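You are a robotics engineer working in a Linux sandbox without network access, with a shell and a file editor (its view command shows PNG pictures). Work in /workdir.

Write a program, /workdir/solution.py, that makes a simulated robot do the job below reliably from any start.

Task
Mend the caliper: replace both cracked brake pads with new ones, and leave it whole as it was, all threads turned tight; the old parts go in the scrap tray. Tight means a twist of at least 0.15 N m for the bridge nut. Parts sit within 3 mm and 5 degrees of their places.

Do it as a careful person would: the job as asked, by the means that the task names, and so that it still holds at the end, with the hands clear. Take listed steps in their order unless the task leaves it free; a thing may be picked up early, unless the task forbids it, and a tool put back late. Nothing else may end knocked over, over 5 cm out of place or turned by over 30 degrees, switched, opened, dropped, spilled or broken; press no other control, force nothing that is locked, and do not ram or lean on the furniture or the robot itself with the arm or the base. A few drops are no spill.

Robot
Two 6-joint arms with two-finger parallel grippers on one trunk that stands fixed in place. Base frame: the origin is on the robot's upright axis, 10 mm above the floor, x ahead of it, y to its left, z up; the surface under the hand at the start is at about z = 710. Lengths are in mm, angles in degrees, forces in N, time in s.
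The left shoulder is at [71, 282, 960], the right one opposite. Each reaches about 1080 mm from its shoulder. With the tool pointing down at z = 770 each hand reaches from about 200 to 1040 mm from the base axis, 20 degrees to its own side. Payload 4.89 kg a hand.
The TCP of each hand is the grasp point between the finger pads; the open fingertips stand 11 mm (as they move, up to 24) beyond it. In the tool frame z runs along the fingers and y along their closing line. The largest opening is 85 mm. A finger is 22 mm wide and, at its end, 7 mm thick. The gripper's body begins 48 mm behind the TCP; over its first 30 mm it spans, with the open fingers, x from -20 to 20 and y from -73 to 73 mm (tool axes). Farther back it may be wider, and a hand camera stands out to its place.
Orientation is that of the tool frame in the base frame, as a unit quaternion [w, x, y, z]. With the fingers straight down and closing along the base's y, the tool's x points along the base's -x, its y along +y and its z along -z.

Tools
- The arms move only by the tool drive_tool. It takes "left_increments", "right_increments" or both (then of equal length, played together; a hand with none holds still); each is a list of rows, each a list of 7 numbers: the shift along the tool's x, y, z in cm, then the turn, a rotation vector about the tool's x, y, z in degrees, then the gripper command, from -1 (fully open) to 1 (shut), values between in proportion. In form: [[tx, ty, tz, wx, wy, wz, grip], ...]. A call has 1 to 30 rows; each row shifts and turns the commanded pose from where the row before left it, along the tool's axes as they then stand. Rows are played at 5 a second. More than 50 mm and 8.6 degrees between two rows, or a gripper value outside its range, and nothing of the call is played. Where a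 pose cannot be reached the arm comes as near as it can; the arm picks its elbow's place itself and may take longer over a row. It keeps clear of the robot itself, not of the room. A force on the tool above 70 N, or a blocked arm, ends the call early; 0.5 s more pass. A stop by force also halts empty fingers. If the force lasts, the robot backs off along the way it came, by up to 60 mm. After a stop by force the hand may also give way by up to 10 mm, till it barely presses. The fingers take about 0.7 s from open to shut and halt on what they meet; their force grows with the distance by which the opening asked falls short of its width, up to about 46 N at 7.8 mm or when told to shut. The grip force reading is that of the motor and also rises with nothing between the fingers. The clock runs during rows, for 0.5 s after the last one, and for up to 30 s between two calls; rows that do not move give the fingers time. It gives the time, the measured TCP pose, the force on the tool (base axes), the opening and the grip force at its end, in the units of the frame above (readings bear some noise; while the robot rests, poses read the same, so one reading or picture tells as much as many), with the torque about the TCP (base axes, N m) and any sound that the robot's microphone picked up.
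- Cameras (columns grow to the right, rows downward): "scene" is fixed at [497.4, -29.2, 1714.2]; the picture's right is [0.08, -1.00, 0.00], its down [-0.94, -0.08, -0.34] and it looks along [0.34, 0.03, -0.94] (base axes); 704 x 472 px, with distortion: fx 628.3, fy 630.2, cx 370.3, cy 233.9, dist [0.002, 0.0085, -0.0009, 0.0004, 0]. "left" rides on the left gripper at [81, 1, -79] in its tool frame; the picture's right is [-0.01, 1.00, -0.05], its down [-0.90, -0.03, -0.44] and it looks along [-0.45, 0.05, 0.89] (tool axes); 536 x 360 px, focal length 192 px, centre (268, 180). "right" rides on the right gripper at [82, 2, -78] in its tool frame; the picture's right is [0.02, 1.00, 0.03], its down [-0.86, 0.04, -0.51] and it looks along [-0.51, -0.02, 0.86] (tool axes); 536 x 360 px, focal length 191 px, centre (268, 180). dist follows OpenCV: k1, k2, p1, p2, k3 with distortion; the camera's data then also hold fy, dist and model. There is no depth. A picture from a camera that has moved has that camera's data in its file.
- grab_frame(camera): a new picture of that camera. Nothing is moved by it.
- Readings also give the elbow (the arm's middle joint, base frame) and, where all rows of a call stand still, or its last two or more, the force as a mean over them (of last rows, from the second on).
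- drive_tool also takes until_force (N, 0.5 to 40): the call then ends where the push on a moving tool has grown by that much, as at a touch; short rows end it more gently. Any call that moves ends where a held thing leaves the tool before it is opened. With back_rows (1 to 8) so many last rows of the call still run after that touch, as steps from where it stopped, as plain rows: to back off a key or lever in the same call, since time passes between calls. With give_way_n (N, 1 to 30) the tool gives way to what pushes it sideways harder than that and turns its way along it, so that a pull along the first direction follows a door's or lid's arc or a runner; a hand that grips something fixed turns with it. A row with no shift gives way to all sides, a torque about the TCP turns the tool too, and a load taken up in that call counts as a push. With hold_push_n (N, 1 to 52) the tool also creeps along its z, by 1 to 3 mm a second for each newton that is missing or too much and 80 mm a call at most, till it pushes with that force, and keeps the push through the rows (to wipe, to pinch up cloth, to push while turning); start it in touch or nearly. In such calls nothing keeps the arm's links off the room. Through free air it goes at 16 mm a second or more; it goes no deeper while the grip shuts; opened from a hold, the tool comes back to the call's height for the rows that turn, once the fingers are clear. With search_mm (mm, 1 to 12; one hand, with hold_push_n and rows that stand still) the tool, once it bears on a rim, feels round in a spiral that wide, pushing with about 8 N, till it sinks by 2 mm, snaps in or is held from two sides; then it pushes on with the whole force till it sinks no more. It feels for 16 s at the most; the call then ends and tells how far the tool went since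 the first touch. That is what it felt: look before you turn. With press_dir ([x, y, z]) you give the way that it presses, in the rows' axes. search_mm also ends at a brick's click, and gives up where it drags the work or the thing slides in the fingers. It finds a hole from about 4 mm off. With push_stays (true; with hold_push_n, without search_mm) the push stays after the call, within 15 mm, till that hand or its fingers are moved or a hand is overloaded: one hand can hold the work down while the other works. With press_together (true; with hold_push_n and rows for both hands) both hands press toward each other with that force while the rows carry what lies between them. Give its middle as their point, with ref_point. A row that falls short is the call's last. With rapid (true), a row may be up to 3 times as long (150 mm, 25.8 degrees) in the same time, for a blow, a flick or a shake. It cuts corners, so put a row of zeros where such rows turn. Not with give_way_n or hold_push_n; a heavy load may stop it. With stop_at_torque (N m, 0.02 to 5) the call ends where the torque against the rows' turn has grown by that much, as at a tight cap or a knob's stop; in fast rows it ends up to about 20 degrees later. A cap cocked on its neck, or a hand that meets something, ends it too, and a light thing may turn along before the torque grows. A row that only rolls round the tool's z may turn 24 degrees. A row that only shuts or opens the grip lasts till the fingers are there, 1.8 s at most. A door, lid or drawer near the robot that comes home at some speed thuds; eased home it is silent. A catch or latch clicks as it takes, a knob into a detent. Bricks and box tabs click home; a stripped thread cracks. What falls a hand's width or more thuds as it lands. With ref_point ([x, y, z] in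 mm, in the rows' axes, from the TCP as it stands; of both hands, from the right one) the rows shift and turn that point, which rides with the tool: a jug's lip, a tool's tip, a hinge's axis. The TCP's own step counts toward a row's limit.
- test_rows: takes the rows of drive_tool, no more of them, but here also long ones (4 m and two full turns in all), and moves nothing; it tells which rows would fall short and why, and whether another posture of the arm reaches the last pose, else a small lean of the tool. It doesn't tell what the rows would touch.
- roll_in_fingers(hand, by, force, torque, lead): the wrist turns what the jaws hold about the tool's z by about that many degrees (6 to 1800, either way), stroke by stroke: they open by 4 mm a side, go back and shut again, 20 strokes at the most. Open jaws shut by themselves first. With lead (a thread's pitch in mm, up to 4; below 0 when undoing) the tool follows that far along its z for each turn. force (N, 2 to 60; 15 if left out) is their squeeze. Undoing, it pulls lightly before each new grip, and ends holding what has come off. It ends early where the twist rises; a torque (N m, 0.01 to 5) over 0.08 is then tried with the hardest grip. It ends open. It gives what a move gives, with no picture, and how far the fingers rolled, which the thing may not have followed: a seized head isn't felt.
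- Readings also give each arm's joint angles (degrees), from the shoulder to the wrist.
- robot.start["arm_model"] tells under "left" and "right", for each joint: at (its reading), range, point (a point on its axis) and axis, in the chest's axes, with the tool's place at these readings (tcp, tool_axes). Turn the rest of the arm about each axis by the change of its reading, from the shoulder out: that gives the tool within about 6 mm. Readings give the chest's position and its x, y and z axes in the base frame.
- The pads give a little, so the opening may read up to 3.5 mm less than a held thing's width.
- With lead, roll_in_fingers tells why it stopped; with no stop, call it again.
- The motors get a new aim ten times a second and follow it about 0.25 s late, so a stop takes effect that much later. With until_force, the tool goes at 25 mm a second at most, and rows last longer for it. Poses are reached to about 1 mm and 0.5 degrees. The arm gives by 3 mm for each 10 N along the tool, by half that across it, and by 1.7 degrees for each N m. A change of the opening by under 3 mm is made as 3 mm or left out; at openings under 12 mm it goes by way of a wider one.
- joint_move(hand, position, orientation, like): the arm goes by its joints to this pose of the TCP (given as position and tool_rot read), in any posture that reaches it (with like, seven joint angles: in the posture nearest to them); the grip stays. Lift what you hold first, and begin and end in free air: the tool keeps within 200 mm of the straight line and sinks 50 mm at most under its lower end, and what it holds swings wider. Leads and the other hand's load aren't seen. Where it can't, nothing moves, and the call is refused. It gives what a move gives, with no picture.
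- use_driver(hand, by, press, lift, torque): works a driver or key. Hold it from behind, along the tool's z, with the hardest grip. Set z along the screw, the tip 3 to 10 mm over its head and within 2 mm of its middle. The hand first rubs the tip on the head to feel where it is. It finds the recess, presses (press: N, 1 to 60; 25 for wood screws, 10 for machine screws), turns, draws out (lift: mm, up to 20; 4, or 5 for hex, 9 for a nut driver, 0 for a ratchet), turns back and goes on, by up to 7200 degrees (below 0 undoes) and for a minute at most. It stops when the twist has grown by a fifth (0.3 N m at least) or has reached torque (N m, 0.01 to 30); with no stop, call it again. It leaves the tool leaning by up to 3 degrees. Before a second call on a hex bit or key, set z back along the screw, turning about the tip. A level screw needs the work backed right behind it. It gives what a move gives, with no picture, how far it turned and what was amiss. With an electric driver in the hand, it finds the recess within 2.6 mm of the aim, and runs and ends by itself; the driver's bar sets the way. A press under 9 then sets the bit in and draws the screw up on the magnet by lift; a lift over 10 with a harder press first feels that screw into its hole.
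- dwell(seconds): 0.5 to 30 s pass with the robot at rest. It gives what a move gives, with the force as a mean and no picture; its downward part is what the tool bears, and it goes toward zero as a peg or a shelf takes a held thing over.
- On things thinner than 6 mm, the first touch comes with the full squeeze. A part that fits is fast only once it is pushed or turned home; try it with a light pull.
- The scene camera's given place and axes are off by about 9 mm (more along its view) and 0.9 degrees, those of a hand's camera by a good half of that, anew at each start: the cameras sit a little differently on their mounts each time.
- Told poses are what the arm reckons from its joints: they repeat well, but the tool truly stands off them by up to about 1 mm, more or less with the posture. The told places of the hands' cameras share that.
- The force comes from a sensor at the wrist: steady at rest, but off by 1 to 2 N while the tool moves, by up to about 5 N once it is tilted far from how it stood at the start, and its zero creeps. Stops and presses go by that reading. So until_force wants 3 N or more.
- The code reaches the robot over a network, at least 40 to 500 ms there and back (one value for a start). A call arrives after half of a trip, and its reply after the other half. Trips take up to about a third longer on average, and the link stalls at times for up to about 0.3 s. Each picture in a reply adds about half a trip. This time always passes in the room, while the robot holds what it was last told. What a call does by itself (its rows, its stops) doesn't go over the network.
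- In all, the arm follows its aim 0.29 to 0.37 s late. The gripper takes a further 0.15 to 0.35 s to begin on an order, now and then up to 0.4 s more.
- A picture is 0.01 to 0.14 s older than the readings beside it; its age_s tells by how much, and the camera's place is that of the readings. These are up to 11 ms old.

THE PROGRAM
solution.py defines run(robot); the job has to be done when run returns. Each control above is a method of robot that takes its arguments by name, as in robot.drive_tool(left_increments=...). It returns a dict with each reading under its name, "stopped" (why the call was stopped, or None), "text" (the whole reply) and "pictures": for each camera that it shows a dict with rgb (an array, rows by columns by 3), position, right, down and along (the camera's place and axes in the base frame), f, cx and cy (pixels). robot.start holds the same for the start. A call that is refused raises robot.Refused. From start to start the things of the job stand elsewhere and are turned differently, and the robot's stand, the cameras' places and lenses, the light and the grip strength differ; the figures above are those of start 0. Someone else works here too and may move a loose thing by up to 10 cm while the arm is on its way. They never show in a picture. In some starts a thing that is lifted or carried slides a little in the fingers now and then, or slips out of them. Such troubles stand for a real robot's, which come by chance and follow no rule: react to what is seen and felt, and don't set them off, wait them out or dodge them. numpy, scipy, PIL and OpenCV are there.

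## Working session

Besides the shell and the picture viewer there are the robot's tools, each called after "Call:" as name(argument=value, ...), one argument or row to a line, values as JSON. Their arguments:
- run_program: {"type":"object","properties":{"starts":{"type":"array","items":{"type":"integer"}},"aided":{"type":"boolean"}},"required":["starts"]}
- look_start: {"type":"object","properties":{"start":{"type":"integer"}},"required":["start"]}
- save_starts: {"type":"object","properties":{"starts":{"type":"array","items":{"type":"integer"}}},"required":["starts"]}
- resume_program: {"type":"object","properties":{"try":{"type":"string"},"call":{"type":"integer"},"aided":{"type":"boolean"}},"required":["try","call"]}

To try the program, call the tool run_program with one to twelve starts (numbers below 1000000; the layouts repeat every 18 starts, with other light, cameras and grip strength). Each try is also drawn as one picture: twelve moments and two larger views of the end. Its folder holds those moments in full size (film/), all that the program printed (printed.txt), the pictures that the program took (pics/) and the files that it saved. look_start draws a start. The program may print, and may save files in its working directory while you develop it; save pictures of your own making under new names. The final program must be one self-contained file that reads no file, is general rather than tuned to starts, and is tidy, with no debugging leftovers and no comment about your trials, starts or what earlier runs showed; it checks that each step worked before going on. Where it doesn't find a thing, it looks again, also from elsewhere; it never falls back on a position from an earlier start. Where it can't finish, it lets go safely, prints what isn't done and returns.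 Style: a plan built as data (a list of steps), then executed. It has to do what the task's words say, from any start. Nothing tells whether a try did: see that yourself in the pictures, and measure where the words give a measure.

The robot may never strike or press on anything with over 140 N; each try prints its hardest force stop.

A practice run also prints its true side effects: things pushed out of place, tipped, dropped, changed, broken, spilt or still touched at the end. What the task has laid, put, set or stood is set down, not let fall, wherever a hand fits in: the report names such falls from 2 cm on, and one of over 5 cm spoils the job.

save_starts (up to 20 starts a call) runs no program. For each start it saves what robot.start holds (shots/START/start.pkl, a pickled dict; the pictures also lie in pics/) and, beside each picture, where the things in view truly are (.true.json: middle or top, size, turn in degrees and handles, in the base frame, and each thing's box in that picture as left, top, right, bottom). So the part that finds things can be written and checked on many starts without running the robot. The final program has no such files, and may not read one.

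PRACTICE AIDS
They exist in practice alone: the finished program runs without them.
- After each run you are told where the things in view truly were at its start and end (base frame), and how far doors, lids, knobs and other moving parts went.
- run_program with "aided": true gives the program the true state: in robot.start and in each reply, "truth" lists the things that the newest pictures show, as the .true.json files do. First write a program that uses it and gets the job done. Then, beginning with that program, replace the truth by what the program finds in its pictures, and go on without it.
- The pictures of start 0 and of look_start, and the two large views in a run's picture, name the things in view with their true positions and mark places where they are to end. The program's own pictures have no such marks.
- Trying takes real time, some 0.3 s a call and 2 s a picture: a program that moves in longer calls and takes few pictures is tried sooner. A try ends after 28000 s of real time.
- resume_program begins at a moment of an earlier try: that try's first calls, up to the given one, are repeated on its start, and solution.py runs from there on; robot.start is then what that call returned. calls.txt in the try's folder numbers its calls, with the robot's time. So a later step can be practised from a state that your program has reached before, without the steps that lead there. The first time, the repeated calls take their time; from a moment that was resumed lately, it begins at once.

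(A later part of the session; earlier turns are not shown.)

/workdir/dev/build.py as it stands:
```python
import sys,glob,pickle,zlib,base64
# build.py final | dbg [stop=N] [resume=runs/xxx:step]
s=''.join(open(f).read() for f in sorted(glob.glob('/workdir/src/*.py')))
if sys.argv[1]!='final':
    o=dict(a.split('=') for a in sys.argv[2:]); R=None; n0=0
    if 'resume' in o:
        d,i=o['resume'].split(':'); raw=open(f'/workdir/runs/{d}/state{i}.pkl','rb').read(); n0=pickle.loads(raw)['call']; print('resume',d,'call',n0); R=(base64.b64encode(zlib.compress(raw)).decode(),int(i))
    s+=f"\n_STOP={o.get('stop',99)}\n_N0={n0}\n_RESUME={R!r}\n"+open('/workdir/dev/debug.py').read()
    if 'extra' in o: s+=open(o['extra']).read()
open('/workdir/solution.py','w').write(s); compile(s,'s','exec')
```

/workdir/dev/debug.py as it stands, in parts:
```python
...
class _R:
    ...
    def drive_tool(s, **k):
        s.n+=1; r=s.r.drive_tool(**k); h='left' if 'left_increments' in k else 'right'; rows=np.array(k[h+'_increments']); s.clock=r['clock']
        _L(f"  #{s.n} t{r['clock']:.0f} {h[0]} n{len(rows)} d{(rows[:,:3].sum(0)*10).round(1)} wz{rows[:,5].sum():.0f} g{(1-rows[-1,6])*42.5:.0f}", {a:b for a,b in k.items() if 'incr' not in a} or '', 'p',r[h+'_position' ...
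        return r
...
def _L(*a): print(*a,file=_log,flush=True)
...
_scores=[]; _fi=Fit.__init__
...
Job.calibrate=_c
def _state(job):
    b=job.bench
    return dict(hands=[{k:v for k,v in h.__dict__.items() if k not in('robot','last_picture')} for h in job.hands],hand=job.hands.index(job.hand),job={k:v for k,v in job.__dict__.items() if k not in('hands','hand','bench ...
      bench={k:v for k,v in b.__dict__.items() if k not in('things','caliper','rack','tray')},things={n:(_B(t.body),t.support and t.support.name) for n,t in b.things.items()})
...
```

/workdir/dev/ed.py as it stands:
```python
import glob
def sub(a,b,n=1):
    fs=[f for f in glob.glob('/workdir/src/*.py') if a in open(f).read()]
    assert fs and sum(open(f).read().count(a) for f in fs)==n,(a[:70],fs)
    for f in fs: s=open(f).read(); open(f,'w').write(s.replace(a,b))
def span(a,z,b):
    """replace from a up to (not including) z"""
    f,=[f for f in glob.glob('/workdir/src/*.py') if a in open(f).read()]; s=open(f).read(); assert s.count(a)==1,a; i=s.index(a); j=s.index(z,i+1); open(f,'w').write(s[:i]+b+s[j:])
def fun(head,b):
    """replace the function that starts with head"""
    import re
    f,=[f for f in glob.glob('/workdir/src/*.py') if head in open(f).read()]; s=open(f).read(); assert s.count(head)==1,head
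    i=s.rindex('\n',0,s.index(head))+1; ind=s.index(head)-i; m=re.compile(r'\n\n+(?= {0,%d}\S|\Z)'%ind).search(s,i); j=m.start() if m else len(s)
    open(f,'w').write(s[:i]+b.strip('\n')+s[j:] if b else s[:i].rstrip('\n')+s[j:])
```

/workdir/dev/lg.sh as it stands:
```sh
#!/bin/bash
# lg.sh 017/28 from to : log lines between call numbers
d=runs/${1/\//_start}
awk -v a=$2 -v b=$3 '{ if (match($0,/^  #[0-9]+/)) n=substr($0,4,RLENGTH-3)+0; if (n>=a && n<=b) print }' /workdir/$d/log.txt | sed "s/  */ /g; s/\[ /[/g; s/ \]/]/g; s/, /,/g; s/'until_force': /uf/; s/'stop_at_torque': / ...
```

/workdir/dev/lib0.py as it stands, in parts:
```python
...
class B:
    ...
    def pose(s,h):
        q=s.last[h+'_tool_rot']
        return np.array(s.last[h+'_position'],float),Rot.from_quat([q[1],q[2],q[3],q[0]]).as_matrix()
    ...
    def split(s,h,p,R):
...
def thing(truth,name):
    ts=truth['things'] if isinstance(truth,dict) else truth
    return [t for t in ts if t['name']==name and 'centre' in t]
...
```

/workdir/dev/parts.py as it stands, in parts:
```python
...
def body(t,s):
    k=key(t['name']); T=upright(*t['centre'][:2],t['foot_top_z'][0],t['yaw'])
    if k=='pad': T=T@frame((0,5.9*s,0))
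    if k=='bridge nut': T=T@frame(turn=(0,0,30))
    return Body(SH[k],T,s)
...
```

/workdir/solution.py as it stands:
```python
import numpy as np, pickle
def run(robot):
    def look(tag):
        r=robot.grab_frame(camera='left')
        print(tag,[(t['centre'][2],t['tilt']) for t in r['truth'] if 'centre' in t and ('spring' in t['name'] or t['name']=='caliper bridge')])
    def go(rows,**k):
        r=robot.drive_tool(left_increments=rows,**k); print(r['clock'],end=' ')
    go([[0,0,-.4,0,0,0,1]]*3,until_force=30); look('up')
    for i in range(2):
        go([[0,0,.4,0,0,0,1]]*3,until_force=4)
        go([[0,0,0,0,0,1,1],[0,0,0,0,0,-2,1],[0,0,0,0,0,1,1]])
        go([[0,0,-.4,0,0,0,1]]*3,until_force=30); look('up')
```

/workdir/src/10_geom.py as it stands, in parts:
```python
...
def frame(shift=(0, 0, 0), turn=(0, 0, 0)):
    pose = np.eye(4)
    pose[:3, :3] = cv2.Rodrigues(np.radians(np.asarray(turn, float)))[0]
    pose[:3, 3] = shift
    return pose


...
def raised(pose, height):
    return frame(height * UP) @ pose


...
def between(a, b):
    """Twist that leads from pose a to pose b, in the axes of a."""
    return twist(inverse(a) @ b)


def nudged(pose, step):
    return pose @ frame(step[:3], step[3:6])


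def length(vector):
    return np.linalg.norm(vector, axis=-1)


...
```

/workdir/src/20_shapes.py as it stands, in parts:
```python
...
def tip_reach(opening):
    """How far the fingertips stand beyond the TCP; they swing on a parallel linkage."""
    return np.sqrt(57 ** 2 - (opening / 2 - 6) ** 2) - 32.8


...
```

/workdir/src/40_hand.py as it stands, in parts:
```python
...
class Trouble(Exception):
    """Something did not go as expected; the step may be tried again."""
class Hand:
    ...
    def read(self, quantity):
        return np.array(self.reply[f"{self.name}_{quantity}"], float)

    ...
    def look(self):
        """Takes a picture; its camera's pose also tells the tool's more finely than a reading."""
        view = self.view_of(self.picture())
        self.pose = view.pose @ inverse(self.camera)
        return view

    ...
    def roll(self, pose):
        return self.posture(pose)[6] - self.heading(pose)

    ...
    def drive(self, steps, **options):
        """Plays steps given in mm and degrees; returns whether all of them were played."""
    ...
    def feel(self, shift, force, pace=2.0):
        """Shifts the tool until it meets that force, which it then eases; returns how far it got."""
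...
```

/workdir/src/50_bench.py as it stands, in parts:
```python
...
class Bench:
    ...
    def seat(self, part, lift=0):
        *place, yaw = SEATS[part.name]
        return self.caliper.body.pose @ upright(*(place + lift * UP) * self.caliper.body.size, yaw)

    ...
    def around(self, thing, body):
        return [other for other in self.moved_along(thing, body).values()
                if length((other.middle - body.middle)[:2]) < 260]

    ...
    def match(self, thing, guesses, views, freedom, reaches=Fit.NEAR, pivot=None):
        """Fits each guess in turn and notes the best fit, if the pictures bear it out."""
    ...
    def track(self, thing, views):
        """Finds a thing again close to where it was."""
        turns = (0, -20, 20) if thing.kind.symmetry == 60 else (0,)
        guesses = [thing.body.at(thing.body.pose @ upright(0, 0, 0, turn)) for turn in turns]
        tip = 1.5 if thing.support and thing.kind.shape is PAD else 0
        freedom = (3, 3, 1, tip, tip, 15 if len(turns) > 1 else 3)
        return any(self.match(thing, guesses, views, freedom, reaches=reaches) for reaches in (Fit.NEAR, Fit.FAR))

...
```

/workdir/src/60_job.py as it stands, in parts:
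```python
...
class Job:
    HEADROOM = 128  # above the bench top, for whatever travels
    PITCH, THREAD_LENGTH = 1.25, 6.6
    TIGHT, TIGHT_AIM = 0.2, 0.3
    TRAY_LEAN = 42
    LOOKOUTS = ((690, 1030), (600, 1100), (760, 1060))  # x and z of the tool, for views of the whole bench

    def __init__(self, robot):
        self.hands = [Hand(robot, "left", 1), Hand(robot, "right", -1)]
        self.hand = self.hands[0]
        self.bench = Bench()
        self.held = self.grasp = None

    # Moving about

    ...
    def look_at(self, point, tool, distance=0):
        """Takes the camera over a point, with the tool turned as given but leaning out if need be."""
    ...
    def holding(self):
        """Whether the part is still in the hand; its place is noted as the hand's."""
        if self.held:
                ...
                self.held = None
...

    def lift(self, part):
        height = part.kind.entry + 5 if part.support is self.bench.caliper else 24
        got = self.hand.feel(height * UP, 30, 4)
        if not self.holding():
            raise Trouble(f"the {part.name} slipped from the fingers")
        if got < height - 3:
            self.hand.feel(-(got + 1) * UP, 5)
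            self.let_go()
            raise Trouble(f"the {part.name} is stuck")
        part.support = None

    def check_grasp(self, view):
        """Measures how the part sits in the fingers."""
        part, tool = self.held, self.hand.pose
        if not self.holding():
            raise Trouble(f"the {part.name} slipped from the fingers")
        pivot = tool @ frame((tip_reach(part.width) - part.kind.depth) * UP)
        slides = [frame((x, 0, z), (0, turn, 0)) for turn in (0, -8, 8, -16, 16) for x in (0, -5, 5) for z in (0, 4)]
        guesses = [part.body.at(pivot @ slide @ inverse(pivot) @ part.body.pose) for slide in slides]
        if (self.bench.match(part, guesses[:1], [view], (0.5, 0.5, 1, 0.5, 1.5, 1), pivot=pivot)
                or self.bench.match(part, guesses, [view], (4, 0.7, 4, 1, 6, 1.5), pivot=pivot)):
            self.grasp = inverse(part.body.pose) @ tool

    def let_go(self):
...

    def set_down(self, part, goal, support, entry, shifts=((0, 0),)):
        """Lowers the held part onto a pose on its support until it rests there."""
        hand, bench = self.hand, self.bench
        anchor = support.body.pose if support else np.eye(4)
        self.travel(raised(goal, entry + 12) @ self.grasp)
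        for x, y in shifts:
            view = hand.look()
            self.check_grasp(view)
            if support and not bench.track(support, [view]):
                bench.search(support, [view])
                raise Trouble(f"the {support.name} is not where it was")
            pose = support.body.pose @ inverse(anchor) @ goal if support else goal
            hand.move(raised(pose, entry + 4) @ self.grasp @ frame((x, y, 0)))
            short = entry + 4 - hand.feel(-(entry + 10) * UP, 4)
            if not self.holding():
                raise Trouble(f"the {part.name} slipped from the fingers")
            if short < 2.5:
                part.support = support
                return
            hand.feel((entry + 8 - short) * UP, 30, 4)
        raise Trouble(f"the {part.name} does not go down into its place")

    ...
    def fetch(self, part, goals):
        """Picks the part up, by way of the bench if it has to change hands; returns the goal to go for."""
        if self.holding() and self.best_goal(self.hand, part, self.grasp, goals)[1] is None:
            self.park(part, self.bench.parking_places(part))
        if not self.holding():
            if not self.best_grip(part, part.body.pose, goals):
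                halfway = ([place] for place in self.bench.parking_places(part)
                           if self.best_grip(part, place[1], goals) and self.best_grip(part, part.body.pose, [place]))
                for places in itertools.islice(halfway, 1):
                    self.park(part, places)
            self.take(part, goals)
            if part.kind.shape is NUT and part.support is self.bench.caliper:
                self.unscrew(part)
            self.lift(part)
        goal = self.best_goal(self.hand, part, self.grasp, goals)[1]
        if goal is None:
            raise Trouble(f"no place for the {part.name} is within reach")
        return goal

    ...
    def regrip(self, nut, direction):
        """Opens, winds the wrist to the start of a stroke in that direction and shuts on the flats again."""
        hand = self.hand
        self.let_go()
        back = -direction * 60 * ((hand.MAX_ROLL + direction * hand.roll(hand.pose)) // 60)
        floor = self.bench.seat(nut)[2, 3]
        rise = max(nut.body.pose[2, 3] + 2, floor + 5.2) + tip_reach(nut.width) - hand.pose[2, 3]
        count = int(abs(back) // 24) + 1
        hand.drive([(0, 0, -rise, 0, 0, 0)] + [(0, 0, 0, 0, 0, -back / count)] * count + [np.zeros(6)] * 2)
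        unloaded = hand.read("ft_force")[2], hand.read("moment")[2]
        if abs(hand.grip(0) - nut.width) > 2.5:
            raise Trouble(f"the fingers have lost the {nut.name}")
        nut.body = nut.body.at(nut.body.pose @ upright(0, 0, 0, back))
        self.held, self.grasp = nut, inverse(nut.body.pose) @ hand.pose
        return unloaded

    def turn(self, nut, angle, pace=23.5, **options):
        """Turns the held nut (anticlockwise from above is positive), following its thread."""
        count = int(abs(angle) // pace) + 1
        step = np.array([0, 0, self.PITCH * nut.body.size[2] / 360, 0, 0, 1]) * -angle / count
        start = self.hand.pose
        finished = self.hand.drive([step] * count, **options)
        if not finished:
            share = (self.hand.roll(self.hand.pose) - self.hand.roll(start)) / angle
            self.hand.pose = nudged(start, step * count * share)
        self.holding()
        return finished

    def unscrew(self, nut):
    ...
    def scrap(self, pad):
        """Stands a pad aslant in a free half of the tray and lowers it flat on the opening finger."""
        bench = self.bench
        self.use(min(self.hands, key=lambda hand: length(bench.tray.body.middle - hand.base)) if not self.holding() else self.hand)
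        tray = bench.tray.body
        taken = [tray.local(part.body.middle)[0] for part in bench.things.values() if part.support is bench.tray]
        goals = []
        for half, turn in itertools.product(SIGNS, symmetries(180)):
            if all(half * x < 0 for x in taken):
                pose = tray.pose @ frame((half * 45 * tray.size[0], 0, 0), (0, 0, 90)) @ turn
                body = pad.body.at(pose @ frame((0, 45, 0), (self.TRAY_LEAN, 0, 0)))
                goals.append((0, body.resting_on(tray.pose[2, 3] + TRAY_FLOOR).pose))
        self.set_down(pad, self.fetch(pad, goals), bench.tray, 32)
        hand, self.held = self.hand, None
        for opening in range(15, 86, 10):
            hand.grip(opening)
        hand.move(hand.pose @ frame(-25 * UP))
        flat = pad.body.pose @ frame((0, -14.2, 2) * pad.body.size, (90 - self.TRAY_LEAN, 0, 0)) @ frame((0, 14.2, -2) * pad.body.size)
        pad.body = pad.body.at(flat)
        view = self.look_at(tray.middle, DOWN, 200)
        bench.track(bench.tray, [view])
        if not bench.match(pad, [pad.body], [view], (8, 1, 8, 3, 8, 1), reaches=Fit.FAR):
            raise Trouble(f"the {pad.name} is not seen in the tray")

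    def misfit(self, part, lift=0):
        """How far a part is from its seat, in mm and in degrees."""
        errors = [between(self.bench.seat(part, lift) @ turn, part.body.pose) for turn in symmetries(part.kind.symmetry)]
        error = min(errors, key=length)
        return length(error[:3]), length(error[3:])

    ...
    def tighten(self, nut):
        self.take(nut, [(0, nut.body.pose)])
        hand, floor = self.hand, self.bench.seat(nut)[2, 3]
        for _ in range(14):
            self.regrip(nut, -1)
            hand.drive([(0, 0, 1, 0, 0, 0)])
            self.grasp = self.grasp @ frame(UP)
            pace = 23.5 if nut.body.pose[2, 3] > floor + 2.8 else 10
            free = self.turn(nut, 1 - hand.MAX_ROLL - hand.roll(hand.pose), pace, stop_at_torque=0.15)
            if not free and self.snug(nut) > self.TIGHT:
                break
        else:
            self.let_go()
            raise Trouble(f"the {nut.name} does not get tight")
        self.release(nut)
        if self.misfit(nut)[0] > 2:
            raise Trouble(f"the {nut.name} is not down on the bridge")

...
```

View /workdir/dev/a.png

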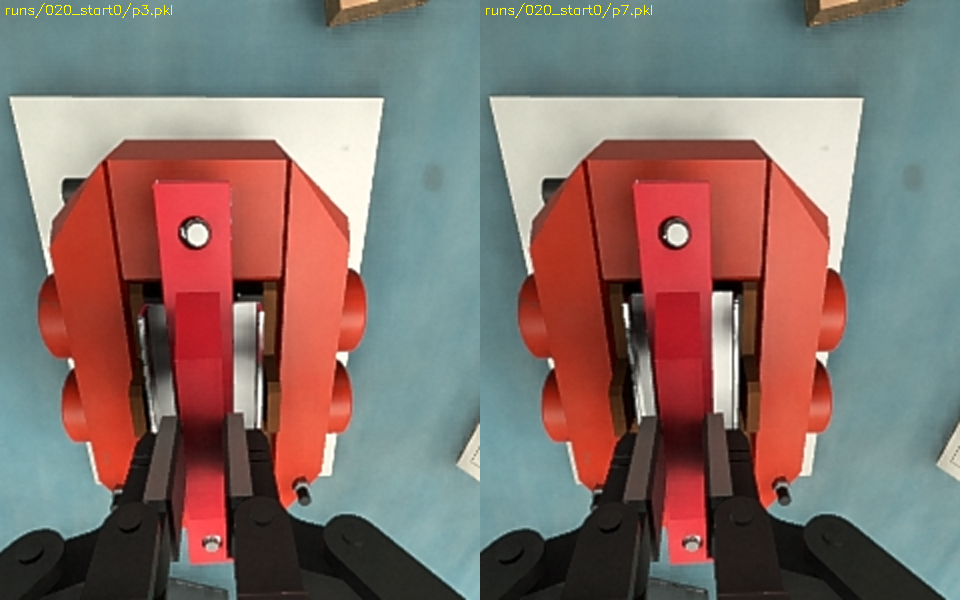

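```bash
cd /workdir
cat > /tmp/e.py <<'EOF'
exec(open('/workdir/dev/ed.py').read())
sub('''        tip = 1.5 if thing.support and thing.kind.shape is PAD else 0
        freedom = (3, 3, 1, tip, tip, 15 if len(turns) > 1 else 3)
''','''        freedom = (3, 3, 1, 0, 0, 15 if len(turns) > 1 else 3)
''')
fun('def lift(','''
    def pull(self, part, height):
        """Raises the held part straight up."""
        got = self.hand.feel(height * UP, 30, 4)
        self.check_hold(part)
        if got < height - 3:
            self.hand.feel(-(got + 1) * UP, 5)
            self.let_go()
            raise Trouble(f"the {part.name} is stuck")

    def part_from_spring(self, bridge):
        """Raises the bridge on its studs. If the spring is seen to come along, it is rubbed off on its seat."""
        hand, spring = self.hand, self.bench.things["spring"]
        for _ in range(4):
            self.pull(bridge, self.PEEK)
            views, others = [hand.look()], self.bench.around(spring, spring.body)
            seated, clinging = (Fit(spring.body.at(raised(spring.body.pose, lift)), views, (0.5, 0.5, 0.3), others,
                                    (2, 1.5, 1.5)).score for lift in (0, self.PEEK))
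            if seated > clinging:
                return
            hand.feel(-(self.PEEK + 2) * UP, 4)
            hand.drive([(0, 0, 0, 0, 0, turn) for turn in (1, -2, 1)])
        self.let_go()
        raise Trouble("the spring clings to the bridge")

    def lift(self, part):
        height = 24
        if part.support is self.bench.caliper:
            height = part.kind.entry + 5
            if part.kind.shape is NUT:
                self.unscrew(part)
            elif part.kind.shape is BRIDGE:
                self.part_from_spring(part)
                height -= self.PEEK
        self.pull(part, height)
        part.support = None
''')
sub('''            if part.kind.shape is NUT and part.support is self.bench.caliper:
                self.unscrew(part)
            self.lift(part)''','''            self.lift(part)''')
sub('''    def pull(self, part, height):''','''    def check_hold(self, part):
        if not self.holding():
            raise Trouble(f"the {part.name} slipped from the fingers")

    def pull(self, part, height):''')
sub('''        part, tool = self.held, self.hand.pose
        if not self.holding():
            raise Trouble(f"the {part.name} slipped from the fingers")
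''','''        part, tool = self.held, self.hand.pose
        self.check_hold(part)
''')
sub('''    TRAY_LEAN = 42
''','''    TRAY_LEAN = 42
    PEEK = 17  # a lift that leaves the bridge on its studs
''')
sub('''            short = entry + 4 - hand.feel(-(entry + 10) * UP, 4)
            if not self.holding():
                raise Trouble(f"the {part.name} slipped from the fingers")
''','''            short = self.lower(part, entry + 4)
''')
sub('''    def set_down(self''','''    def lower(self, part, height):
        """Lowers the held part, edging away from what it rubs on; returns how far short of that height it rests."""
        hand, unloaded = self.hand, self.hand.read("ft_force")
        for _ in range(4):
            height -= hand.feel(-(height + 6) * UP, 4)
            self.check_hold(part)
            rub = (hand.read("ft_force") - unloaded) * (1, 1, 0)
            if height < 2.5 or length(rub) < 1.3:
                break
            hand.drive([between(hand.pose, frame(0.8 * rub / length(rub)) @ hand.pose)])
        return height

    def set_down(self''')
sub('''        rise = max(nut.body.pose[2, 3] + 2, floor + 5.2) + tip_reach(nut.width) - hand.pose[2, 3]
''','''        hand.pose = raised(hand.pose, hand.read("position")[2] - hand.pose[2, 3])
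        rise = max(nut.body.pose[2, 3] + 2, floor + 5.2) + tip_reach(nut.width) - hand.pose[2, 3]
''')
fun('def turn(','''
    def turn(self, nut, angle, pace=23.5, push=0, **options):
        """Turns the held nut (anticlockwise from above is positive), following its thread."""
        hand, count = self.hand, int(abs(angle) // pace) + 1
        step = np.array([0, 0, self.PITCH * nut.body.size[2] / 360, 0, 0, 1]) * -angle / count
        start = hand.pose
        finished = hand.drive([step + (0, 0, push, 0, 0, 0)] + [step] * (count - 1), **options)
        hand.pose = nudged(start, step * count * (hand.roll(hand.pose) - hand.roll(start)) / angle)
        self.check_hold(nut)
        return finished
''')
sub('''            hand.drive([(0, 0, 1, 0, 0, 0)])
            self.grasp = self.grasp @ frame(UP)
            pace = 23.5 if nut.body.pose[2, 3] > floor + 2.8 else 10
            free = self.turn(nut, 1 - hand.MAX_ROLL - hand.roll(hand.pose), pace, stop_at_torque=0.15)
''','''            pace = 23.5 if nut.body.pose[2, 3] > floor + 2.8 else 11
            free = self.turn(nut, 1 - hand.MAX_ROLL - hand.roll(hand.pose), pace, push=0.8, stop_at_torque=0.15)
''')
span('''        flat = pad.body.pose @ frame((0, -14.2''','''    def misfit''','''        foot = np.array([0, -14.2, 2]) * pad.body.size
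        flat = pad.body.pose @ frame(foot, (90 - self.TRAY_LEAN, 0, 0)) @ frame(-foot)
        guesses = [pad.body.at(flat @ frame(-slide * UP)) for slide in (9, 0, 18, 27)]
        pad.body = guesses[0]
        view = self.look_at(tray.middle, DOWN, 200)
        bench.track(bench.tray, [view])
        if not bench.match(pad, guesses, [view], (8, 1, 8, 1, 8, 1), reaches=Fit.FAR):
            raise Trouble(f"the {pad.name} is not seen in the tray")

''')
EOF
python /tmp/e.py && python - <<'EOF'
s=open('/workdir/dev/debug.py').read()
s=s.replace("def _state(job):","""_pfs=Job.part_from_spring
def _p(s,b):
    _scores.clear()
    try: return _pfs(s,b)
    finally: _L('  cling',_scores)
Job.part_from_spring=_p
def _state(job):""")
s=s.replace("""*[f'{a}={r[a]}' for a in r if 'sound' in a or 'hear' in a])""","""*[l for l in r['text'].split('\\n') if not l.startswith(('left','right','chest','clock','stopped'))])""")
open('/workdir/dev/debug.py','w').write(s)
EOF
python dev/build.py dbg
```

```text
(no output)
```

Call:
run_program(
  starts=[0,2,3,4,5,6,7,8,11,13,15,16],
  aided=true,
)

```text
start 0: the program ran to its end; ended at 1018 s after 452 calls; force stops 0; side effects: none; picture: runs/022_start0/film.png
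truly, at the start (base frame, mm): new brake pad middle [869.0, 220.0, 750.0], turned -74.0 degrees; new brake pad middle [840.0, 320.0, 750.0], turned -74.0 degrees; pad spring middle [823.0, 26.0, 781.0], turned -85.0 degrees; caliper bridge middle [823.0, 26.0, 790.0], turned -85.0 degrees; bridge nut middle [818.0, 89.0, 793.0], turned -85.0 degrees; bridge nut middle [829.0, -37.0, 793.0], turned -85.0 degrees; cracked brake pad middle [842.0, 28.0, 761.0], turned -85.0 degrees; cracked brake pad middle [805.0, 25.0, 761.0], turned 95.0 degrees; scrap tray top [749.0, -273.0, 714.0], turned -109.0 degrees; pad rack middle [854.0, 270.0, 721.0], turned -74.0 degrees; scrap tray middle [749.0, -273.0, 727.0], turned -109.0 degrees; socket wrench middle [913.0, -163.0, 770.0], turned -39.0 degrees; brake caliper middle [823.0, 26.0, 756.0], turned -85.0 degrees
truly, at the end (base frame, mm): new brake pad middle [842.0, 29.0, 761.0], turned -85.0 degrees; new brake pad middle [805.0, 25.0, 761.0], turned 95.0 degrees; pad spring middle [823.0, 26.0, 781.0], turned 95.0 degrees; caliper bridge middle [823.0, 27.0, 790.0], turned -85.0 degrees; bridge nut middle [818.0, 90.0, 793.0], turned 150.0 degrees; bridge nut middle [829.0, -37.0, 793.0], turned 88.0 degrees; cracked brake pad middle [763.0, -239.0, 722.0], turned 161.0 degrees; cracked brake pad middle [737.0, -309.0, 722.0], turned -19.0 degrees; scrap tray top [749.0, -274.0, 714.0], turned -109.0 degrees
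15#452 t1018 The caliper is mended.

start 2: the program ran to its end; ended at 1272 s after 526 calls; force stops 0; side effects: none; picture: runs/022_start2/film.png
truly, at the start (base frame, mm): new brake pad middle [806.0, 131.0, 752.0], turned 91.0 degrees; new brake pad middle [804.0, 239.0, 752.0], turned 91.0 degrees; pad spring middle [804.0, -60.0, 783.0], turned -90.0 degrees; caliper bridge middle [804.0, -60.0, 793.0], turned -90.0 degrees; bridge nut middle [804.0, 6.0, 796.0], turned -90.0 degrees; bridge nut middle [804.0, -125.0, 796.0], turned -90.0 degrees; cracked brake pad middle [824.0, -60.0, 763.0], turned -90.0 degrees; cracked brake pad middle [785.0, -60.0, 763.0], turned 90.0 degrees; scrap tray top [742.0, -376.0, 714.0], turned -98.0 degrees; scrap tray middle [742.0, -376.0, 728.0], turned -98.0 degrees; socket wrench middle [878.0, -290.0, 772.0], turned -102.0 degrees; wrench stand middle [878.0, -290.0, 722.0], turned -102.0 degrees; pad rack middle [805.0, 185.0, 722.0], turned -89.0 degrees; brake caliper middle [804.0, -60.0, 757.0], turned -90.0 degrees
truly, at the end (base frame, mm): new brake pad middle [825.0, -60.0, 763.0], turned -90.0 degrees; new brake pad middle [786.0, -61.0, 763.0], turned 90.0 degrees; pad spring middle [805.0, -60.0, 783.0], turned -90.0 degrees; caliper bridge middle [804.0, -59.0, 793.0], turned -90.0 degrees; bridge nut middle [804.0, 6.0, 796.0], turned 52.0 degrees; bridge nut middle [804.0, -125.0, 796.0], turned -7.0 degrees; cracked brake pad middle [735.0, -433.0, 723.0], turned 172.0 degrees; cracked brake pad middle [752.0, -318.0, 723.0], turned -8.0 degrees; scrap tray top [742.0, -376.0, 714.0], turned -98.0 degrees; scrap tray middle [742.0, -376.0, 728.0], turned -98.0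 degrees
0#41 t99 the tray or the new pads are not found
0#81 t200 the tray or the new pads are not found
15#526 t1272 The caliper is mended.

start 3: the program ran to its end; ended at 513 s after 234 calls; force stops 0; side effects: caliper bridge on the floor; picture: runs/022_start3/film.png
truly, at the start (base frame, mm): new brake pad middle [633.0, 389.0, 754.0], turned -52.0 degrees; new brake pad middle [567.0, 472.0, 754.0], turned -52.0 degrees; pad spring middle [688.0, 133.0, 785.0], turned -91.0 degrees; caliper bridge middle [688.0, 133.0, 794.0], turned -91.0 degrees; bridge nut middle [689.0, 197.0, 797.0], turned -91.0 degrees; bridge nut middle [687.0, 68.0, 797.0], turned -91.0 degrees; cracked brake pad middle [707.0, 132.0, 765.0], turned -91.0 degrees; cracked brake pad middle [669.0, 133.0, 765.0], turned 89.0 degrees; scrap tray top [690.0, -175.0, 717.0], turned -70.0 degrees; pad rack middle [600.0, 430.0, 725.0], turned -52.0 degrees; brake caliper middle [688.0, 133.0, 760.0], turned -91.0 degrees; scrap tray middle [690.0, -175.0, 731.0], turned -70.0 degrees; socket wrench middle [855.0, -133.0, 774.0], turned -45.0 degrees
truly, at the end (base frame, mm): new brake pad middle [633.0, 389.0, 754.0], turned -52.0 degrees; new brake pad middle [567.0, 472.0, 754.0], turned -52.0 degrees; pad spring middle [688.0, 133.0, 785.0], turned -91.0 degrees; caliper bridge middle [240.0, 362.0, 3.0], turned 142.0 degrees; bridge nut middle [556.0, 320.0, 718.0], turned 77.0 degrees; bridge nut middle [844.0, 128.0, 718.0], turned 90.0 degrees; cracked brake pad middle [707.0, 132.0, 765.0], turned -91.0 degrees; cracked brake pad middle [669.0, 133.0, 765.0], turned 89.0 degrees; scrap tray top [690.0, -175.0, 717.0], turned -70.0 degrees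; pad rack middle [600.0, 430.0, 725.0], turned -52.0 degrees
1#82 t181 the left arm was stopped: stopped in row 17 (left hand): the held thing left the tool; the commanded pose is now the measured one
3#171 t360 the left arm was stopped: stopped in row 9 (left hand): the held thing left the tool; the commanded pose is now the measured one
3#190 t403 the bridge is not found
3#210 t454 the bridge is not found
3#230 t504 the bridge is not found
3#234 t513 Not done: take off the bridge; take off the spring; scrap the near cracked pad; scrap the far cracked pad; fit the far new pad; fit the near new pad;

start 4: the program ran to its end; ended at 61 s after 27 calls; force stops 0; side effects: none; picture: runs/022_start4/film.png
truly, at the start (base frame, mm): new brake pad middle [772.0, 291.0, 761.0], turned -114.0 degrees; new brake pad middle [815.0, 386.0, 761.0], turned -114.0 degrees; pad spring middle [767.0, 74.0, 792.0], turned -76.0 degrees; caliper bridge middle [767.0, 74.0, 800.0], turned -76.0 degrees; bridge nut middle [751.0, 136.0, 804.0], turned -76.0 degrees; bridge nut middle [782.0, 12.0, 804.0], turned -76.0 degrees; cracked brake pad middle [785.0, 79.0, 772.0], turned -76.0 degrees; cracked brake pad middle [748.0, 70.0, 772.0], turned 104.0 degrees; scrap tray top [720.0, -258.0, 724.0], turned -88.0 degrees; scrap tray middle [720.0, -258.0, 738.0], turned -88.0 degrees; pad rack middle [793.0, 339.0, 732.0], turned -114.0 degrees; brake caliper middle [767.0, 74.0, 766.0], turned -76.0 degrees; socket wrench middle [899.0, 65.0, 780.0], turned -113.0 degrees
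truly, at the end (base frame, mm): new brake pad middle [772.0, 291.0, 761.0], turned -114.0 degrees; new brake pad middle [815.0, 386.0, 761.0], turned -114.0 degrees; pad spring middle [767.0, 74.0, 792.0], turned -76.0 degrees; caliper bridge middle [767.0, 74.0, 800.0], turned -76.0 degrees; bridge nut middle [751.0, 136.0, 804.0], turned -76.0 degrees; bridge nut middle [782.0, 12.0, 804.0], turned -76.0 degrees; cracked brake pad middle [785.0, 79.0, 772.0], turned -76.0 degrees; cracked brake pad middle [748.0, 70.0, 772.0], turned 104.0 degrees; scrap tray top [720.0, -258.0, 724.0], turned -88.0 degrees; socket wrench middle [899.0, 65.0, 780.0], turned -113.0 degrees; brake caliper middle [767.0, 74.0, 766.0], turned -76.0 degrees; wrench stand middle [899.0, 65.0, 732.0], turned -113.0 degrees; pad rack middle [793.0, 339.0, 732.0], turned -114.0 degrees; leaflet middle [1090.0, 171.0, 853.0], turned -83.0 degrees; scrap tray middle [720.0, -258.0, 738.0], turned -88.0 degrees
^^^^^^^^^^^^^^^^^^^^^^^^^^^^
  File "solution.py", line 1365, in drive_tool
    s.n+=1; r=s.r.drive_tool(**k); h='left' if 'left_increments' in k else 'right'; rows=np.array(k[h+'_increments']); s.clock=r['clock']
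              ~~~~~~~~~~~~~~^^^^^
           ~~~~~~~~~~~~^^
Refused: row 4 steps farther than a row can; nothing moved

start 5: the program ran to its end; ended at 630 s after 291 calls; force stops 0; side effects: none; picture: runs/022_start5/film.png
truly, at the start (base frame, mm): new brake pad middle [762.0, 94.0, 757.0], turned -122.0 degrees; new brake pad middle [820.0, 186.0, 757.0], turned -122.0 degrees; pad spring middle [814.0, -173.0, 788.0], turned -97.0 degrees; caliper bridge middle [814.0, -173.0, 798.0], turned -97.0 degrees; bridge nut middle [822.0, -108.0, 801.0], turned -97.0 degrees; bridge nut middle [807.0, -238.0, 801.0], turned -97.0 degrees; cracked brake pad middle [834.0, -175.0, 768.0], turned -97.0 degrees; cracked brake pad middle [795.0, -170.0, 768.0], turned 83.0 degrees; scrap tray top [700.0, -485.0, 719.0], turned -86.0 degrees; pad rack middle [791.0, 140.0, 727.0], turned -122.0 degrees; scrap tray middle [700.0, -485.0, 732.0], turned -86.0 degrees; brake caliper middle [814.0, -173.0, 762.0], turned -97.0 degrees
truly, at the end (base frame, mm): new brake pad middle [762.0, 94.0, 757.0], turned -122.0 degrees; new brake pad middle [820.0, 186.0, 757.0], turned -122.0 degrees; pad spring middle [868.0, -449.0, 721.0], turned 84.0 degrees; caliper bridge middle [869.0, -449.0, 730.0], turned 84.0 degrees; bridge nut middle [652.0, -231.0, 720.0], turned -37.0 degrees; bridge nut middle [676.0, -64.0, 720.0], turned -37.0 degrees; cracked brake pad middle [834.0, -175.0, 768.0], turned -97.0 degrees; cracked brake pad middle [795.0, -170.0, 768.0], turned 83.0 degrees; scrap tray top [700.0, -485.0, 719.0], turned -86.0 degrees; scrap tray middle [700.0, -485.0, 732.0], turned -86.0 degrees
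3#194 t451 the spring clings to the bridge
4#233 t526 the spring does not keep still
4#251 t557 the spring does not keep still
4#269 t588 the spring does not keep still
4#287 t618 the spring does not keep still
4#291 t629 Not done: take off the spring; scrap the near cracked pad; scrap the far cracked pad; fit the far new pad; fit the near new pad; fit the spring; fit t

start 6: the program ran to its end; ended at 267 s after 93 calls; force stops 0; side effects: none; picture: runs/022_start6/film.png
truly, at the start (base frame, mm): new brake pad middle [551.0, 383.0, 763.0], turned -110.0 degrees; new brake pad middle [587.0, 484.0, 763.0], turned -110.0 degrees; pad spring middle [671.0, 197.0, 795.0], turned -71.0 degrees; caliper bridge middle [671.0, 197.0, 804.0], turned -71.0 degrees; bridge nut middle [650.0, 259.0, 807.0], turned -71.0 degrees; bridge nut middle [691.0, 135.0, 807.0], turned -71.0 degrees; cracked brake pad middle [689.0, 203.0, 775.0], turned -71.0 degrees; cracked brake pad middle [652.0, 191.0, 775.0], turned 109.0 degrees; scrap tray top [666.0, -142.0, 726.0], turned -80.0 degrees; pad rack middle [569.0, 433.0, 733.0], turned -110.0 degrees; scrap tray middle [666.0, -142.0, 740.0], turned -80.0 degrees; socket wrench middle [811.0, -64.0, 783.0], turned -111.0 degrees; brake caliper middle [671.0, 197.0, 769.0], turned -71.0 degrees; wrench stand middle [811.0, -64.0, 734.0], turned -111.0 degrees
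truly, at the end (base frame, mm): new brake pad middle [551.0, 383.0, 763.0], turned -110.0 degrees; new brake pad middle [587.0, 484.0, 763.0], turned -110.0 degrees; pad spring middle [671.0, 197.0, 795.0], turned -71.0 degrees; caliper bridge middle [671.0, 197.0, 804.0], turned -71.0 degrees; bridge nut middle [596.0, 141.0, 727.0], turned 132.0 degrees; bridge nut middle [691.0, 135.0, 807.0], turned -71.0 degrees; cracked brake pad middle [689.0, 203.0, 775.0], turned -71.0 degrees; cracked brake pad middle [652.0, 191.0, 775.0], turned 109.0 degrees; scrap tray top [666.0, -142.0, 726.0], turned -80.0 degrees; pad rack middle [569.0, 433.0, 733.0], turned -110.0 degrees
1#82 t185 the left arm was stopped: stopped in row 20 (left hand): the held thing left the tool; the commanded pose is now the measured one
1#86 t192 the left nut is out of reach
1#88 t196 the left nut is out of reach
1#90 t229 the left nut is out of reach
1#93 t267 Not done: take off the left nut; take off the right nut; take off the bridge; take off the spring; scrap the near cracked pad; scrap the far cracked p

start 7: the program ran to its end; ended at 256 s after 122 calls; force stops 0; side effects: caliper nut0 is still touched; picture: runs/022_start7/film.png
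truly, at the start (base frame, mm): new brake pad middle [680.0, 312.0, 768.0], turned 100.0 degrees; new brake pad middle [662.0, 419.0, 768.0], turned 100.0 degrees; pad spring middle [831.0, 147.0, 800.0], turned -90.0 degrees; caliper bridge middle [831.0, 147.0, 809.0], turned -90.0 degrees; bridge nut middle [831.0, 213.0, 812.0], turned -90.0 degrees; bridge nut middle [831.0, 81.0, 812.0], turned -90.0 degrees; cracked brake pad middle [851.0, 147.0, 779.0], turned -90.0 degrees; cracked brake pad middle [812.0, 147.0, 779.0], turned 90.0 degrees; scrap tray top [763.0, -173.0, 730.0], turned -92.0 degrees; pad rack middle [670.0, 367.0, 738.0], turned -80.0 degrees; scrap tray middle [763.0, -173.0, 743.0], turned -92.0 degrees
truly, at the end (base frame, mm): new brake pad middle [680.0, 312.0, 768.0], turned 100.0 degrees; new brake pad middle [662.0, 419.0, 768.0], turned 100.0 degrees; pad spring middle [831.0, 147.0, 800.0], turned -90.0 degrees; caliper bridge middle [831.0, 147.0, 809.0], turned -90.0 degrees; bridge nut middle [521.0, 561.0, 1010.0], turned -30.0 degrees; cracked brake pad middle [851.0, 147.0, 779.0], turned -90.0 degrees; cracked brake pad middle [812.0, 147.0, 779.0], turned 90.0 degrees; scrap tray top [763.0, -173.0, 730.0], turned -92.0 degrees; pad rack middle [670.0, 367.0, 738.0], turned -80.0 degrees
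1#93 t206 the left nut does not go down into its place
1#100 t217 the left nut does not go down into its place
1#107 t228 the left nut does not go down into its place
1#114 t239 the left nut does not go down into its place
1#121 t251 the left nut does not go down into its place
1#122 t256 Not done: take off the left nut; take off the right nut; take off the bridge; take off the spring; scrap the near cracked pad; scrap the far cracked p

start 8: the program ran to its end; ended at 64 s after 27 calls; force stops 0; side effects: none; picture: runs/022_start8/film.png
truly, at the start (base frame, mm): new brake pad middle [600.0, 275.0, 756.0], turned -81.0 degrees; new brake pad middle [583.0, 384.0, 756.0], turned -81.0 degrees; pad spring middle [689.0, 38.0, 789.0], turned -111.0 degrees; caliper bridge middle [689.0, 38.0, 798.0], turned -111.0 degrees; bridge nut middle [712.0, 101.0, 802.0], turned -111.0 degrees; bridge nut middle [665.0, -25.0, 802.0], turned -111.0 degrees; cracked brake pad middle [707.0, 31.0, 768.0], turned -111.0 degrees; cracked brake pad middle [670.0, 45.0, 768.0], turned 69.0 degrees; scrap tray top [638.0, -267.0, 718.0], turned -75.0 degrees; pad rack middle [592.0, 330.0, 726.0], turned -81.0 degrees; scrap tray middle [638.0, -267.0, 731.0], turned -75.0 degrees; brake caliper middle [689.0, 38.0, 762.0], turned -111.0 degrees; socket wrench middle [839.0, -43.0, 777.0], turned -72.0 degrees; wrench stand middle [839.0, -43.0, 726.0], turned -72.0 degrees
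truly, at the end (base frame, mm): new brake pad middle [600.0, 275.0, 756.0], turned -81.0 degrees; new brake pad middle [583.0, 384.0, 756.0], turned -81.0 degrees; pad spring middle [689.0, 38.0, 789.0], turned -111.0 degrees; caliper bridge middle [689.0, 38.0, 798.0], turned -111.0 degrees; bridge nut middle [712.0, 101.0, 802.0], turned -111.0 degrees; bridge nut middle [665.0, -25.0, 802.0], turned -111.0 degrees; cracked brake pad middle [707.0, 31.0, 768.0], turned -111.0 degrees; cracked brake pad middle [670.0, 45.0, 768.0], turned 69.0 degrees; scrap tray top [638.0, -267.0, 718.0], turned -75.0 degrees; brake caliper middle [689.0, 38.0, 762.0], turned -111.0 degrees; socket wrench middle [839.0, -43.0, 777.0], turned -72.0 degrees; wrench stand middle [839.0, -43.0, 726.0], turned -72.0 degrees; scrap tray middle [638.0, -267.0, 731.0], turned -75.0 degrees; leaflet middle [1043.0, 141.0, 842.0], turned -102.0 degrees; pad rack middle [592.0, 330.0, 726.0], turned -81.0 degrees
^^^^^^^^^^^^^^^^^^^^^^^^^^^^
  File "solution.py", line 1365, in drive_tool
    s.n+=1; r=s.r.drive_tool(**k); h='left' if 'left_increments' in k else 'right'; rows=np.array(k[h+'_increments']); s.clock=r['clock']
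              ~~~~~~~~~~~~~~^^^^^
           ~~~~~~~~~~~~^^
Refused: row 4 steps farther than a row can; nothing moved

start 11: the program ran to its end; ended at 1198 s after 549 calls; force stops 0; side effects: caliper pad1 is still touched; picture: runs/022_start11/film.png
truly, at the start (base frame, mm): new brake pad middle [841.0, 312.0, 766.0], turned -33.0 degrees; new brake pad middle [753.0, 370.0, 766.0], turned -33.0 degrees; pad spring middle [801.0, 23.0, 797.0], turned -79.0 degrees; caliper bridge middle [801.0, 23.0, 806.0], turned -79.0 degrees; bridge nut middle [788.0, 86.0, 809.0], turned -79.0 degrees; bridge nut middle [814.0, -39.0, 809.0], turned -79.0 degrees; cracked brake pad middle [820.0, 27.0, 777.0], turned -79.0 degrees; cracked brake pad middle [782.0, 20.0, 777.0], turned 101.0 degrees; scrap tray top [757.0, -306.0, 729.0], turned -104.0 degrees; scrap tray middle [757.0, -306.0, 743.0], turned -104.0 degrees; pad rack middle [797.0, 341.0, 737.0], turned -33.0 degrees; socket wrench middle [893.0, -168.0, 786.0], turned -53.0 degrees; brake caliper middle [801.0, 23.0, 772.0], turned -79.0 degrees; wrench stand middle [893.0, -168.0, 737.0], turned -53.0 degrees
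truly, at the end (base frame, mm): new brake pad middle [819.0, 28.0, 777.0], turned -79.0 degrees; new brake pad middle [523.0, 555.0, 986.0], turned 0.0 degrees; pad spring middle [652.0, 55.0, 731.0], turned -79.0 degrees; caliper bridge middle [724.0, 272.0, 739.0], turned -34.0 degrees; bridge nut middle [677.0, -112.0, 731.0], turned -19.0 degrees; bridge nut middle [676.0, 177.0, 731.0], turned -19.0 degrees; cracked brake pad middle [743.0, -356.0, 737.0], turned 167.0 degrees; cracked brake pad middle [770.0, -248.0, 737.0], turned -14.0 degrees; scrap tray top [757.0, -306.0, 729.0], turned -104.0 degrees
8#351 t791 the near new pad does not go down into its place
8#424 t937 the near new pad does not go down into its place
8#494 t1074 the near new pad does not go down into its place
8#541 t1178 the near new pad does not go down into its place
8#548 t1193 the near new pad does not go down into its place
8#549 t1198 Not done: fit the near new pad; fit the spring; fit the bridge; put on the left nut; tighten the left nut; put on the right nut; tighten the right nut

start 13: the program ran to its end; ended at 893 s after 418 calls; force stops 0; side effects: none; picture: runs/022_start13/film.png
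truly, at the start (base frame, mm): new brake pad middle [643.0, 454.0, 755.0], turned 119.0 degrees; new brake pad middle [588.0, 553.0, 755.0], turned 119.0 degrees; pad spring middle [714.0, 147.0, 788.0], turned -81.0 degrees; caliper bridge middle [714.0, 147.0, 798.0], turned -81.0 degrees; bridge nut middle [703.0, 214.0, 801.0], turned -81.0 degrees; bridge nut middle [725.0, 79.0, 801.0], turned -81.0 degrees; cracked brake pad middle [734.0, 150.0, 767.0], turned -81.0 degrees; cracked brake pad middle [694.0, 143.0, 767.0], turned 99.0 degrees; scrap tray top [710.0, -171.0, 716.0], turned -79.0 degrees; scrap tray middle [710.0, -171.0, 731.0], turned -79.0 degrees; pad rack middle [615.0, 502.0, 724.0], turned -61.0 degrees; brake caliper middle [714.0, 147.0, 761.0], turned -81.0 degrees; socket wrench middle [912.0, 15.0, 776.0], turned -129.0 degrees
truly, at the end (base frame, mm): new brake pad middle [734.0, 150.0, 767.0], turned -81.0 degrees; new brake pad middle [695.0, 143.0, 767.0], turned 100.0 degrees; pad spring middle [713.0, 147.0, 788.0], turned -80.0 degrees; caliper bridge middle [715.0, 147.0, 798.0], turned -81.0 degrees; bridge nut middle [703.0, 214.0, 801.0], turned 64.0 degrees; bridge nut middle [725.0, 79.0, 801.0], turned -178.0 degrees; cracked brake pad middle [721.0, -220.0, 725.0], turned -169.0 degrees; cracked brake pad middle [700.0, -115.0, 725.0], turned 11.0 degrees; scrap tray top [710.0, -171.0, 716.0], turned -79.0 degrees; pad rack middle [615.0, 502.0, 724.0], turned -61.0 degrees
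15#418 t893 The caliper is mended.

start 15: the program ran to its end; ended at 879 s after 387 calls; force stops 0; side effects: caliper nut1 is still touched; picture: runs/022_start15/film.png
truly, at the start (base frame, mm): new brake pad middle [678.0, 467.0, 759.0], turned -88.0 degrees; new brake pad middle [675.0, 572.0, 759.0], turned -88.0 degrees; pad spring middle [848.0, 187.0, 790.0], turned -77.0 degrees; caliper bridge middle [848.0, 187.0, 799.0], turned -77.0 degrees; bridge nut middle [834.0, 249.0, 802.0], turned -77.0 degrees; bridge nut middle [862.0, 125.0, 802.0], turned -77.0 degrees; cracked brake pad middle [866.0, 191.0, 770.0], turned -77.0 degrees; cracked brake pad middle [829.0, 183.0, 770.0], turned 103.0 degrees; scrap tray top [816.0, -104.0, 723.0], turned -69.0 degrees; scrap tray middle [816.0, -104.0, 738.0], turned -69.0 degrees; pad rack middle [676.0, 520.0, 730.0], turned -88.0 degrees; socket wrench middle [959.0, -32.0, 779.0], turned -116.0 degrees; wrench stand middle [959.0, -32.0, 731.0], turned -116.0 degrees
truly, at the end (base frame, mm): new brake pad middle [867.0, 190.0, 770.0], turned -77.0 degrees; new brake pad middle [830.0, 182.0, 770.0], turned 103.0 degrees; pad spring middle [848.0, 186.0, 790.0], turned -77.0 degrees; caliper bridge middle [848.0, 186.0, 799.0], turned -77.0 degrees; bridge nut middle [834.0, 248.0, 802.0], turned -132.0 degrees; bridge nut middle [724.0, 55.0, 748.0], turned 43.0 degrees; cracked brake pad middle [836.0, -153.0, 731.0], turned -158.0 degrees; cracked brake pad middle [806.0, -74.0, 731.0], turned -159.0 degrees; scrap tray top [815.0, -102.0, 723.0], turned -69.0 degrees; brake caliper middle [848.0, 187.0, 765.0], turned -77.0 degrees; scrap tray middle [815.0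, -102.0, 738.0], turned -69.0 degrees; socket wrench middle [959.0, -32.0, 779.0], turned -116.0 degrees; wrench stand middle [959.0, -32.0, 731.0], turned -116.0 degrees
^^^^^^^^^^^^^^^^^^^^^^^^^^^^
  File "solution.py", line 1365, in drive_tool
    s.n+=1; r=s.r.drive_tool(**k); h='left' if 'left_increments' in k else 'right'; rows=np.array(k[h+'_increments']); s.clock=r['clock']
              ~~~~~~~~~~~~~~^^^^^
           ~~~~~~~~~~~~^^
Refused: row 7 steps farther than a row can; nothing moved

start 16: the program ran to its end; ended at 955 s after 423 calls; force stops 0; side effects: none; picture: runs/022_start16/film.png
truly, at the start (base frame, mm): new brake pad middle [548.0, 319.0, 754.0], turned -121.0 degrees; new brake pad middle [603.0, 409.0, 754.0], turned -121.0 degrees; pad spring middle [732.0, 132.0, 785.0], turned -79.0 degrees; caliper bridge middle [732.0, 132.0, 794.0], turned -79.0 degrees; bridge nut middle [719.0, 195.0, 797.0], turned -79.0 degrees; bridge nut middle [744.0, 69.0, 797.0], turned -79.0 degrees; cracked brake pad middle [750.0, 135.0, 765.0], turned -79.0 degrees; cracked brake pad middle [713.0, 128.0, 765.0], turned 101.0 degrees; scrap tray top [742.0, -229.0, 717.0], turned -79.0 degrees; socket wrench middle [741.0, -42.0, 774.0], turned -76.0 degrees; scrap tray middle [742.0, -229.0, 731.0], turned -79.0 degrees; wrench stand middle [741.0, -42.0, 725.0], turned -76.0 degrees; pad rack middle [575.0, 364.0, 724.0], turned -121.0 degrees; brake caliper middle [732.0, 132.0, 759.0], turned -79.0 degrees
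truly, at the end (base frame, mm): new brake pad middle [750.0, 136.0, 765.0], turned -79.0 degrees; new brake pad middle [713.0, 128.0, 765.0], turned 101.0 degrees; pad spring middle [731.0, 132.0, 785.0], turned -79.0 degrees; caliper bridge middle [732.0, 132.0, 794.0], turned -79.0 degrees; bridge nut middle [720.0, 195.0, 797.0], turned -175.0 degrees; bridge nut middle [744.0, 69.0, 797.0], turned -175.0 degrees; cracked brake pad middle [754.0, -286.0, 725.0], turned -169.0 degrees; cracked brake pad middle [734.0, -174.0, 725.0], turned 11.0 degrees; scrap tray top [742.0, -229.0, 717.0], turned -79.0 degrees; pad rack middle [575.0, 364.0, 725.0], turned -121.0 degrees
15#423 t954 The caliper is mended.
```

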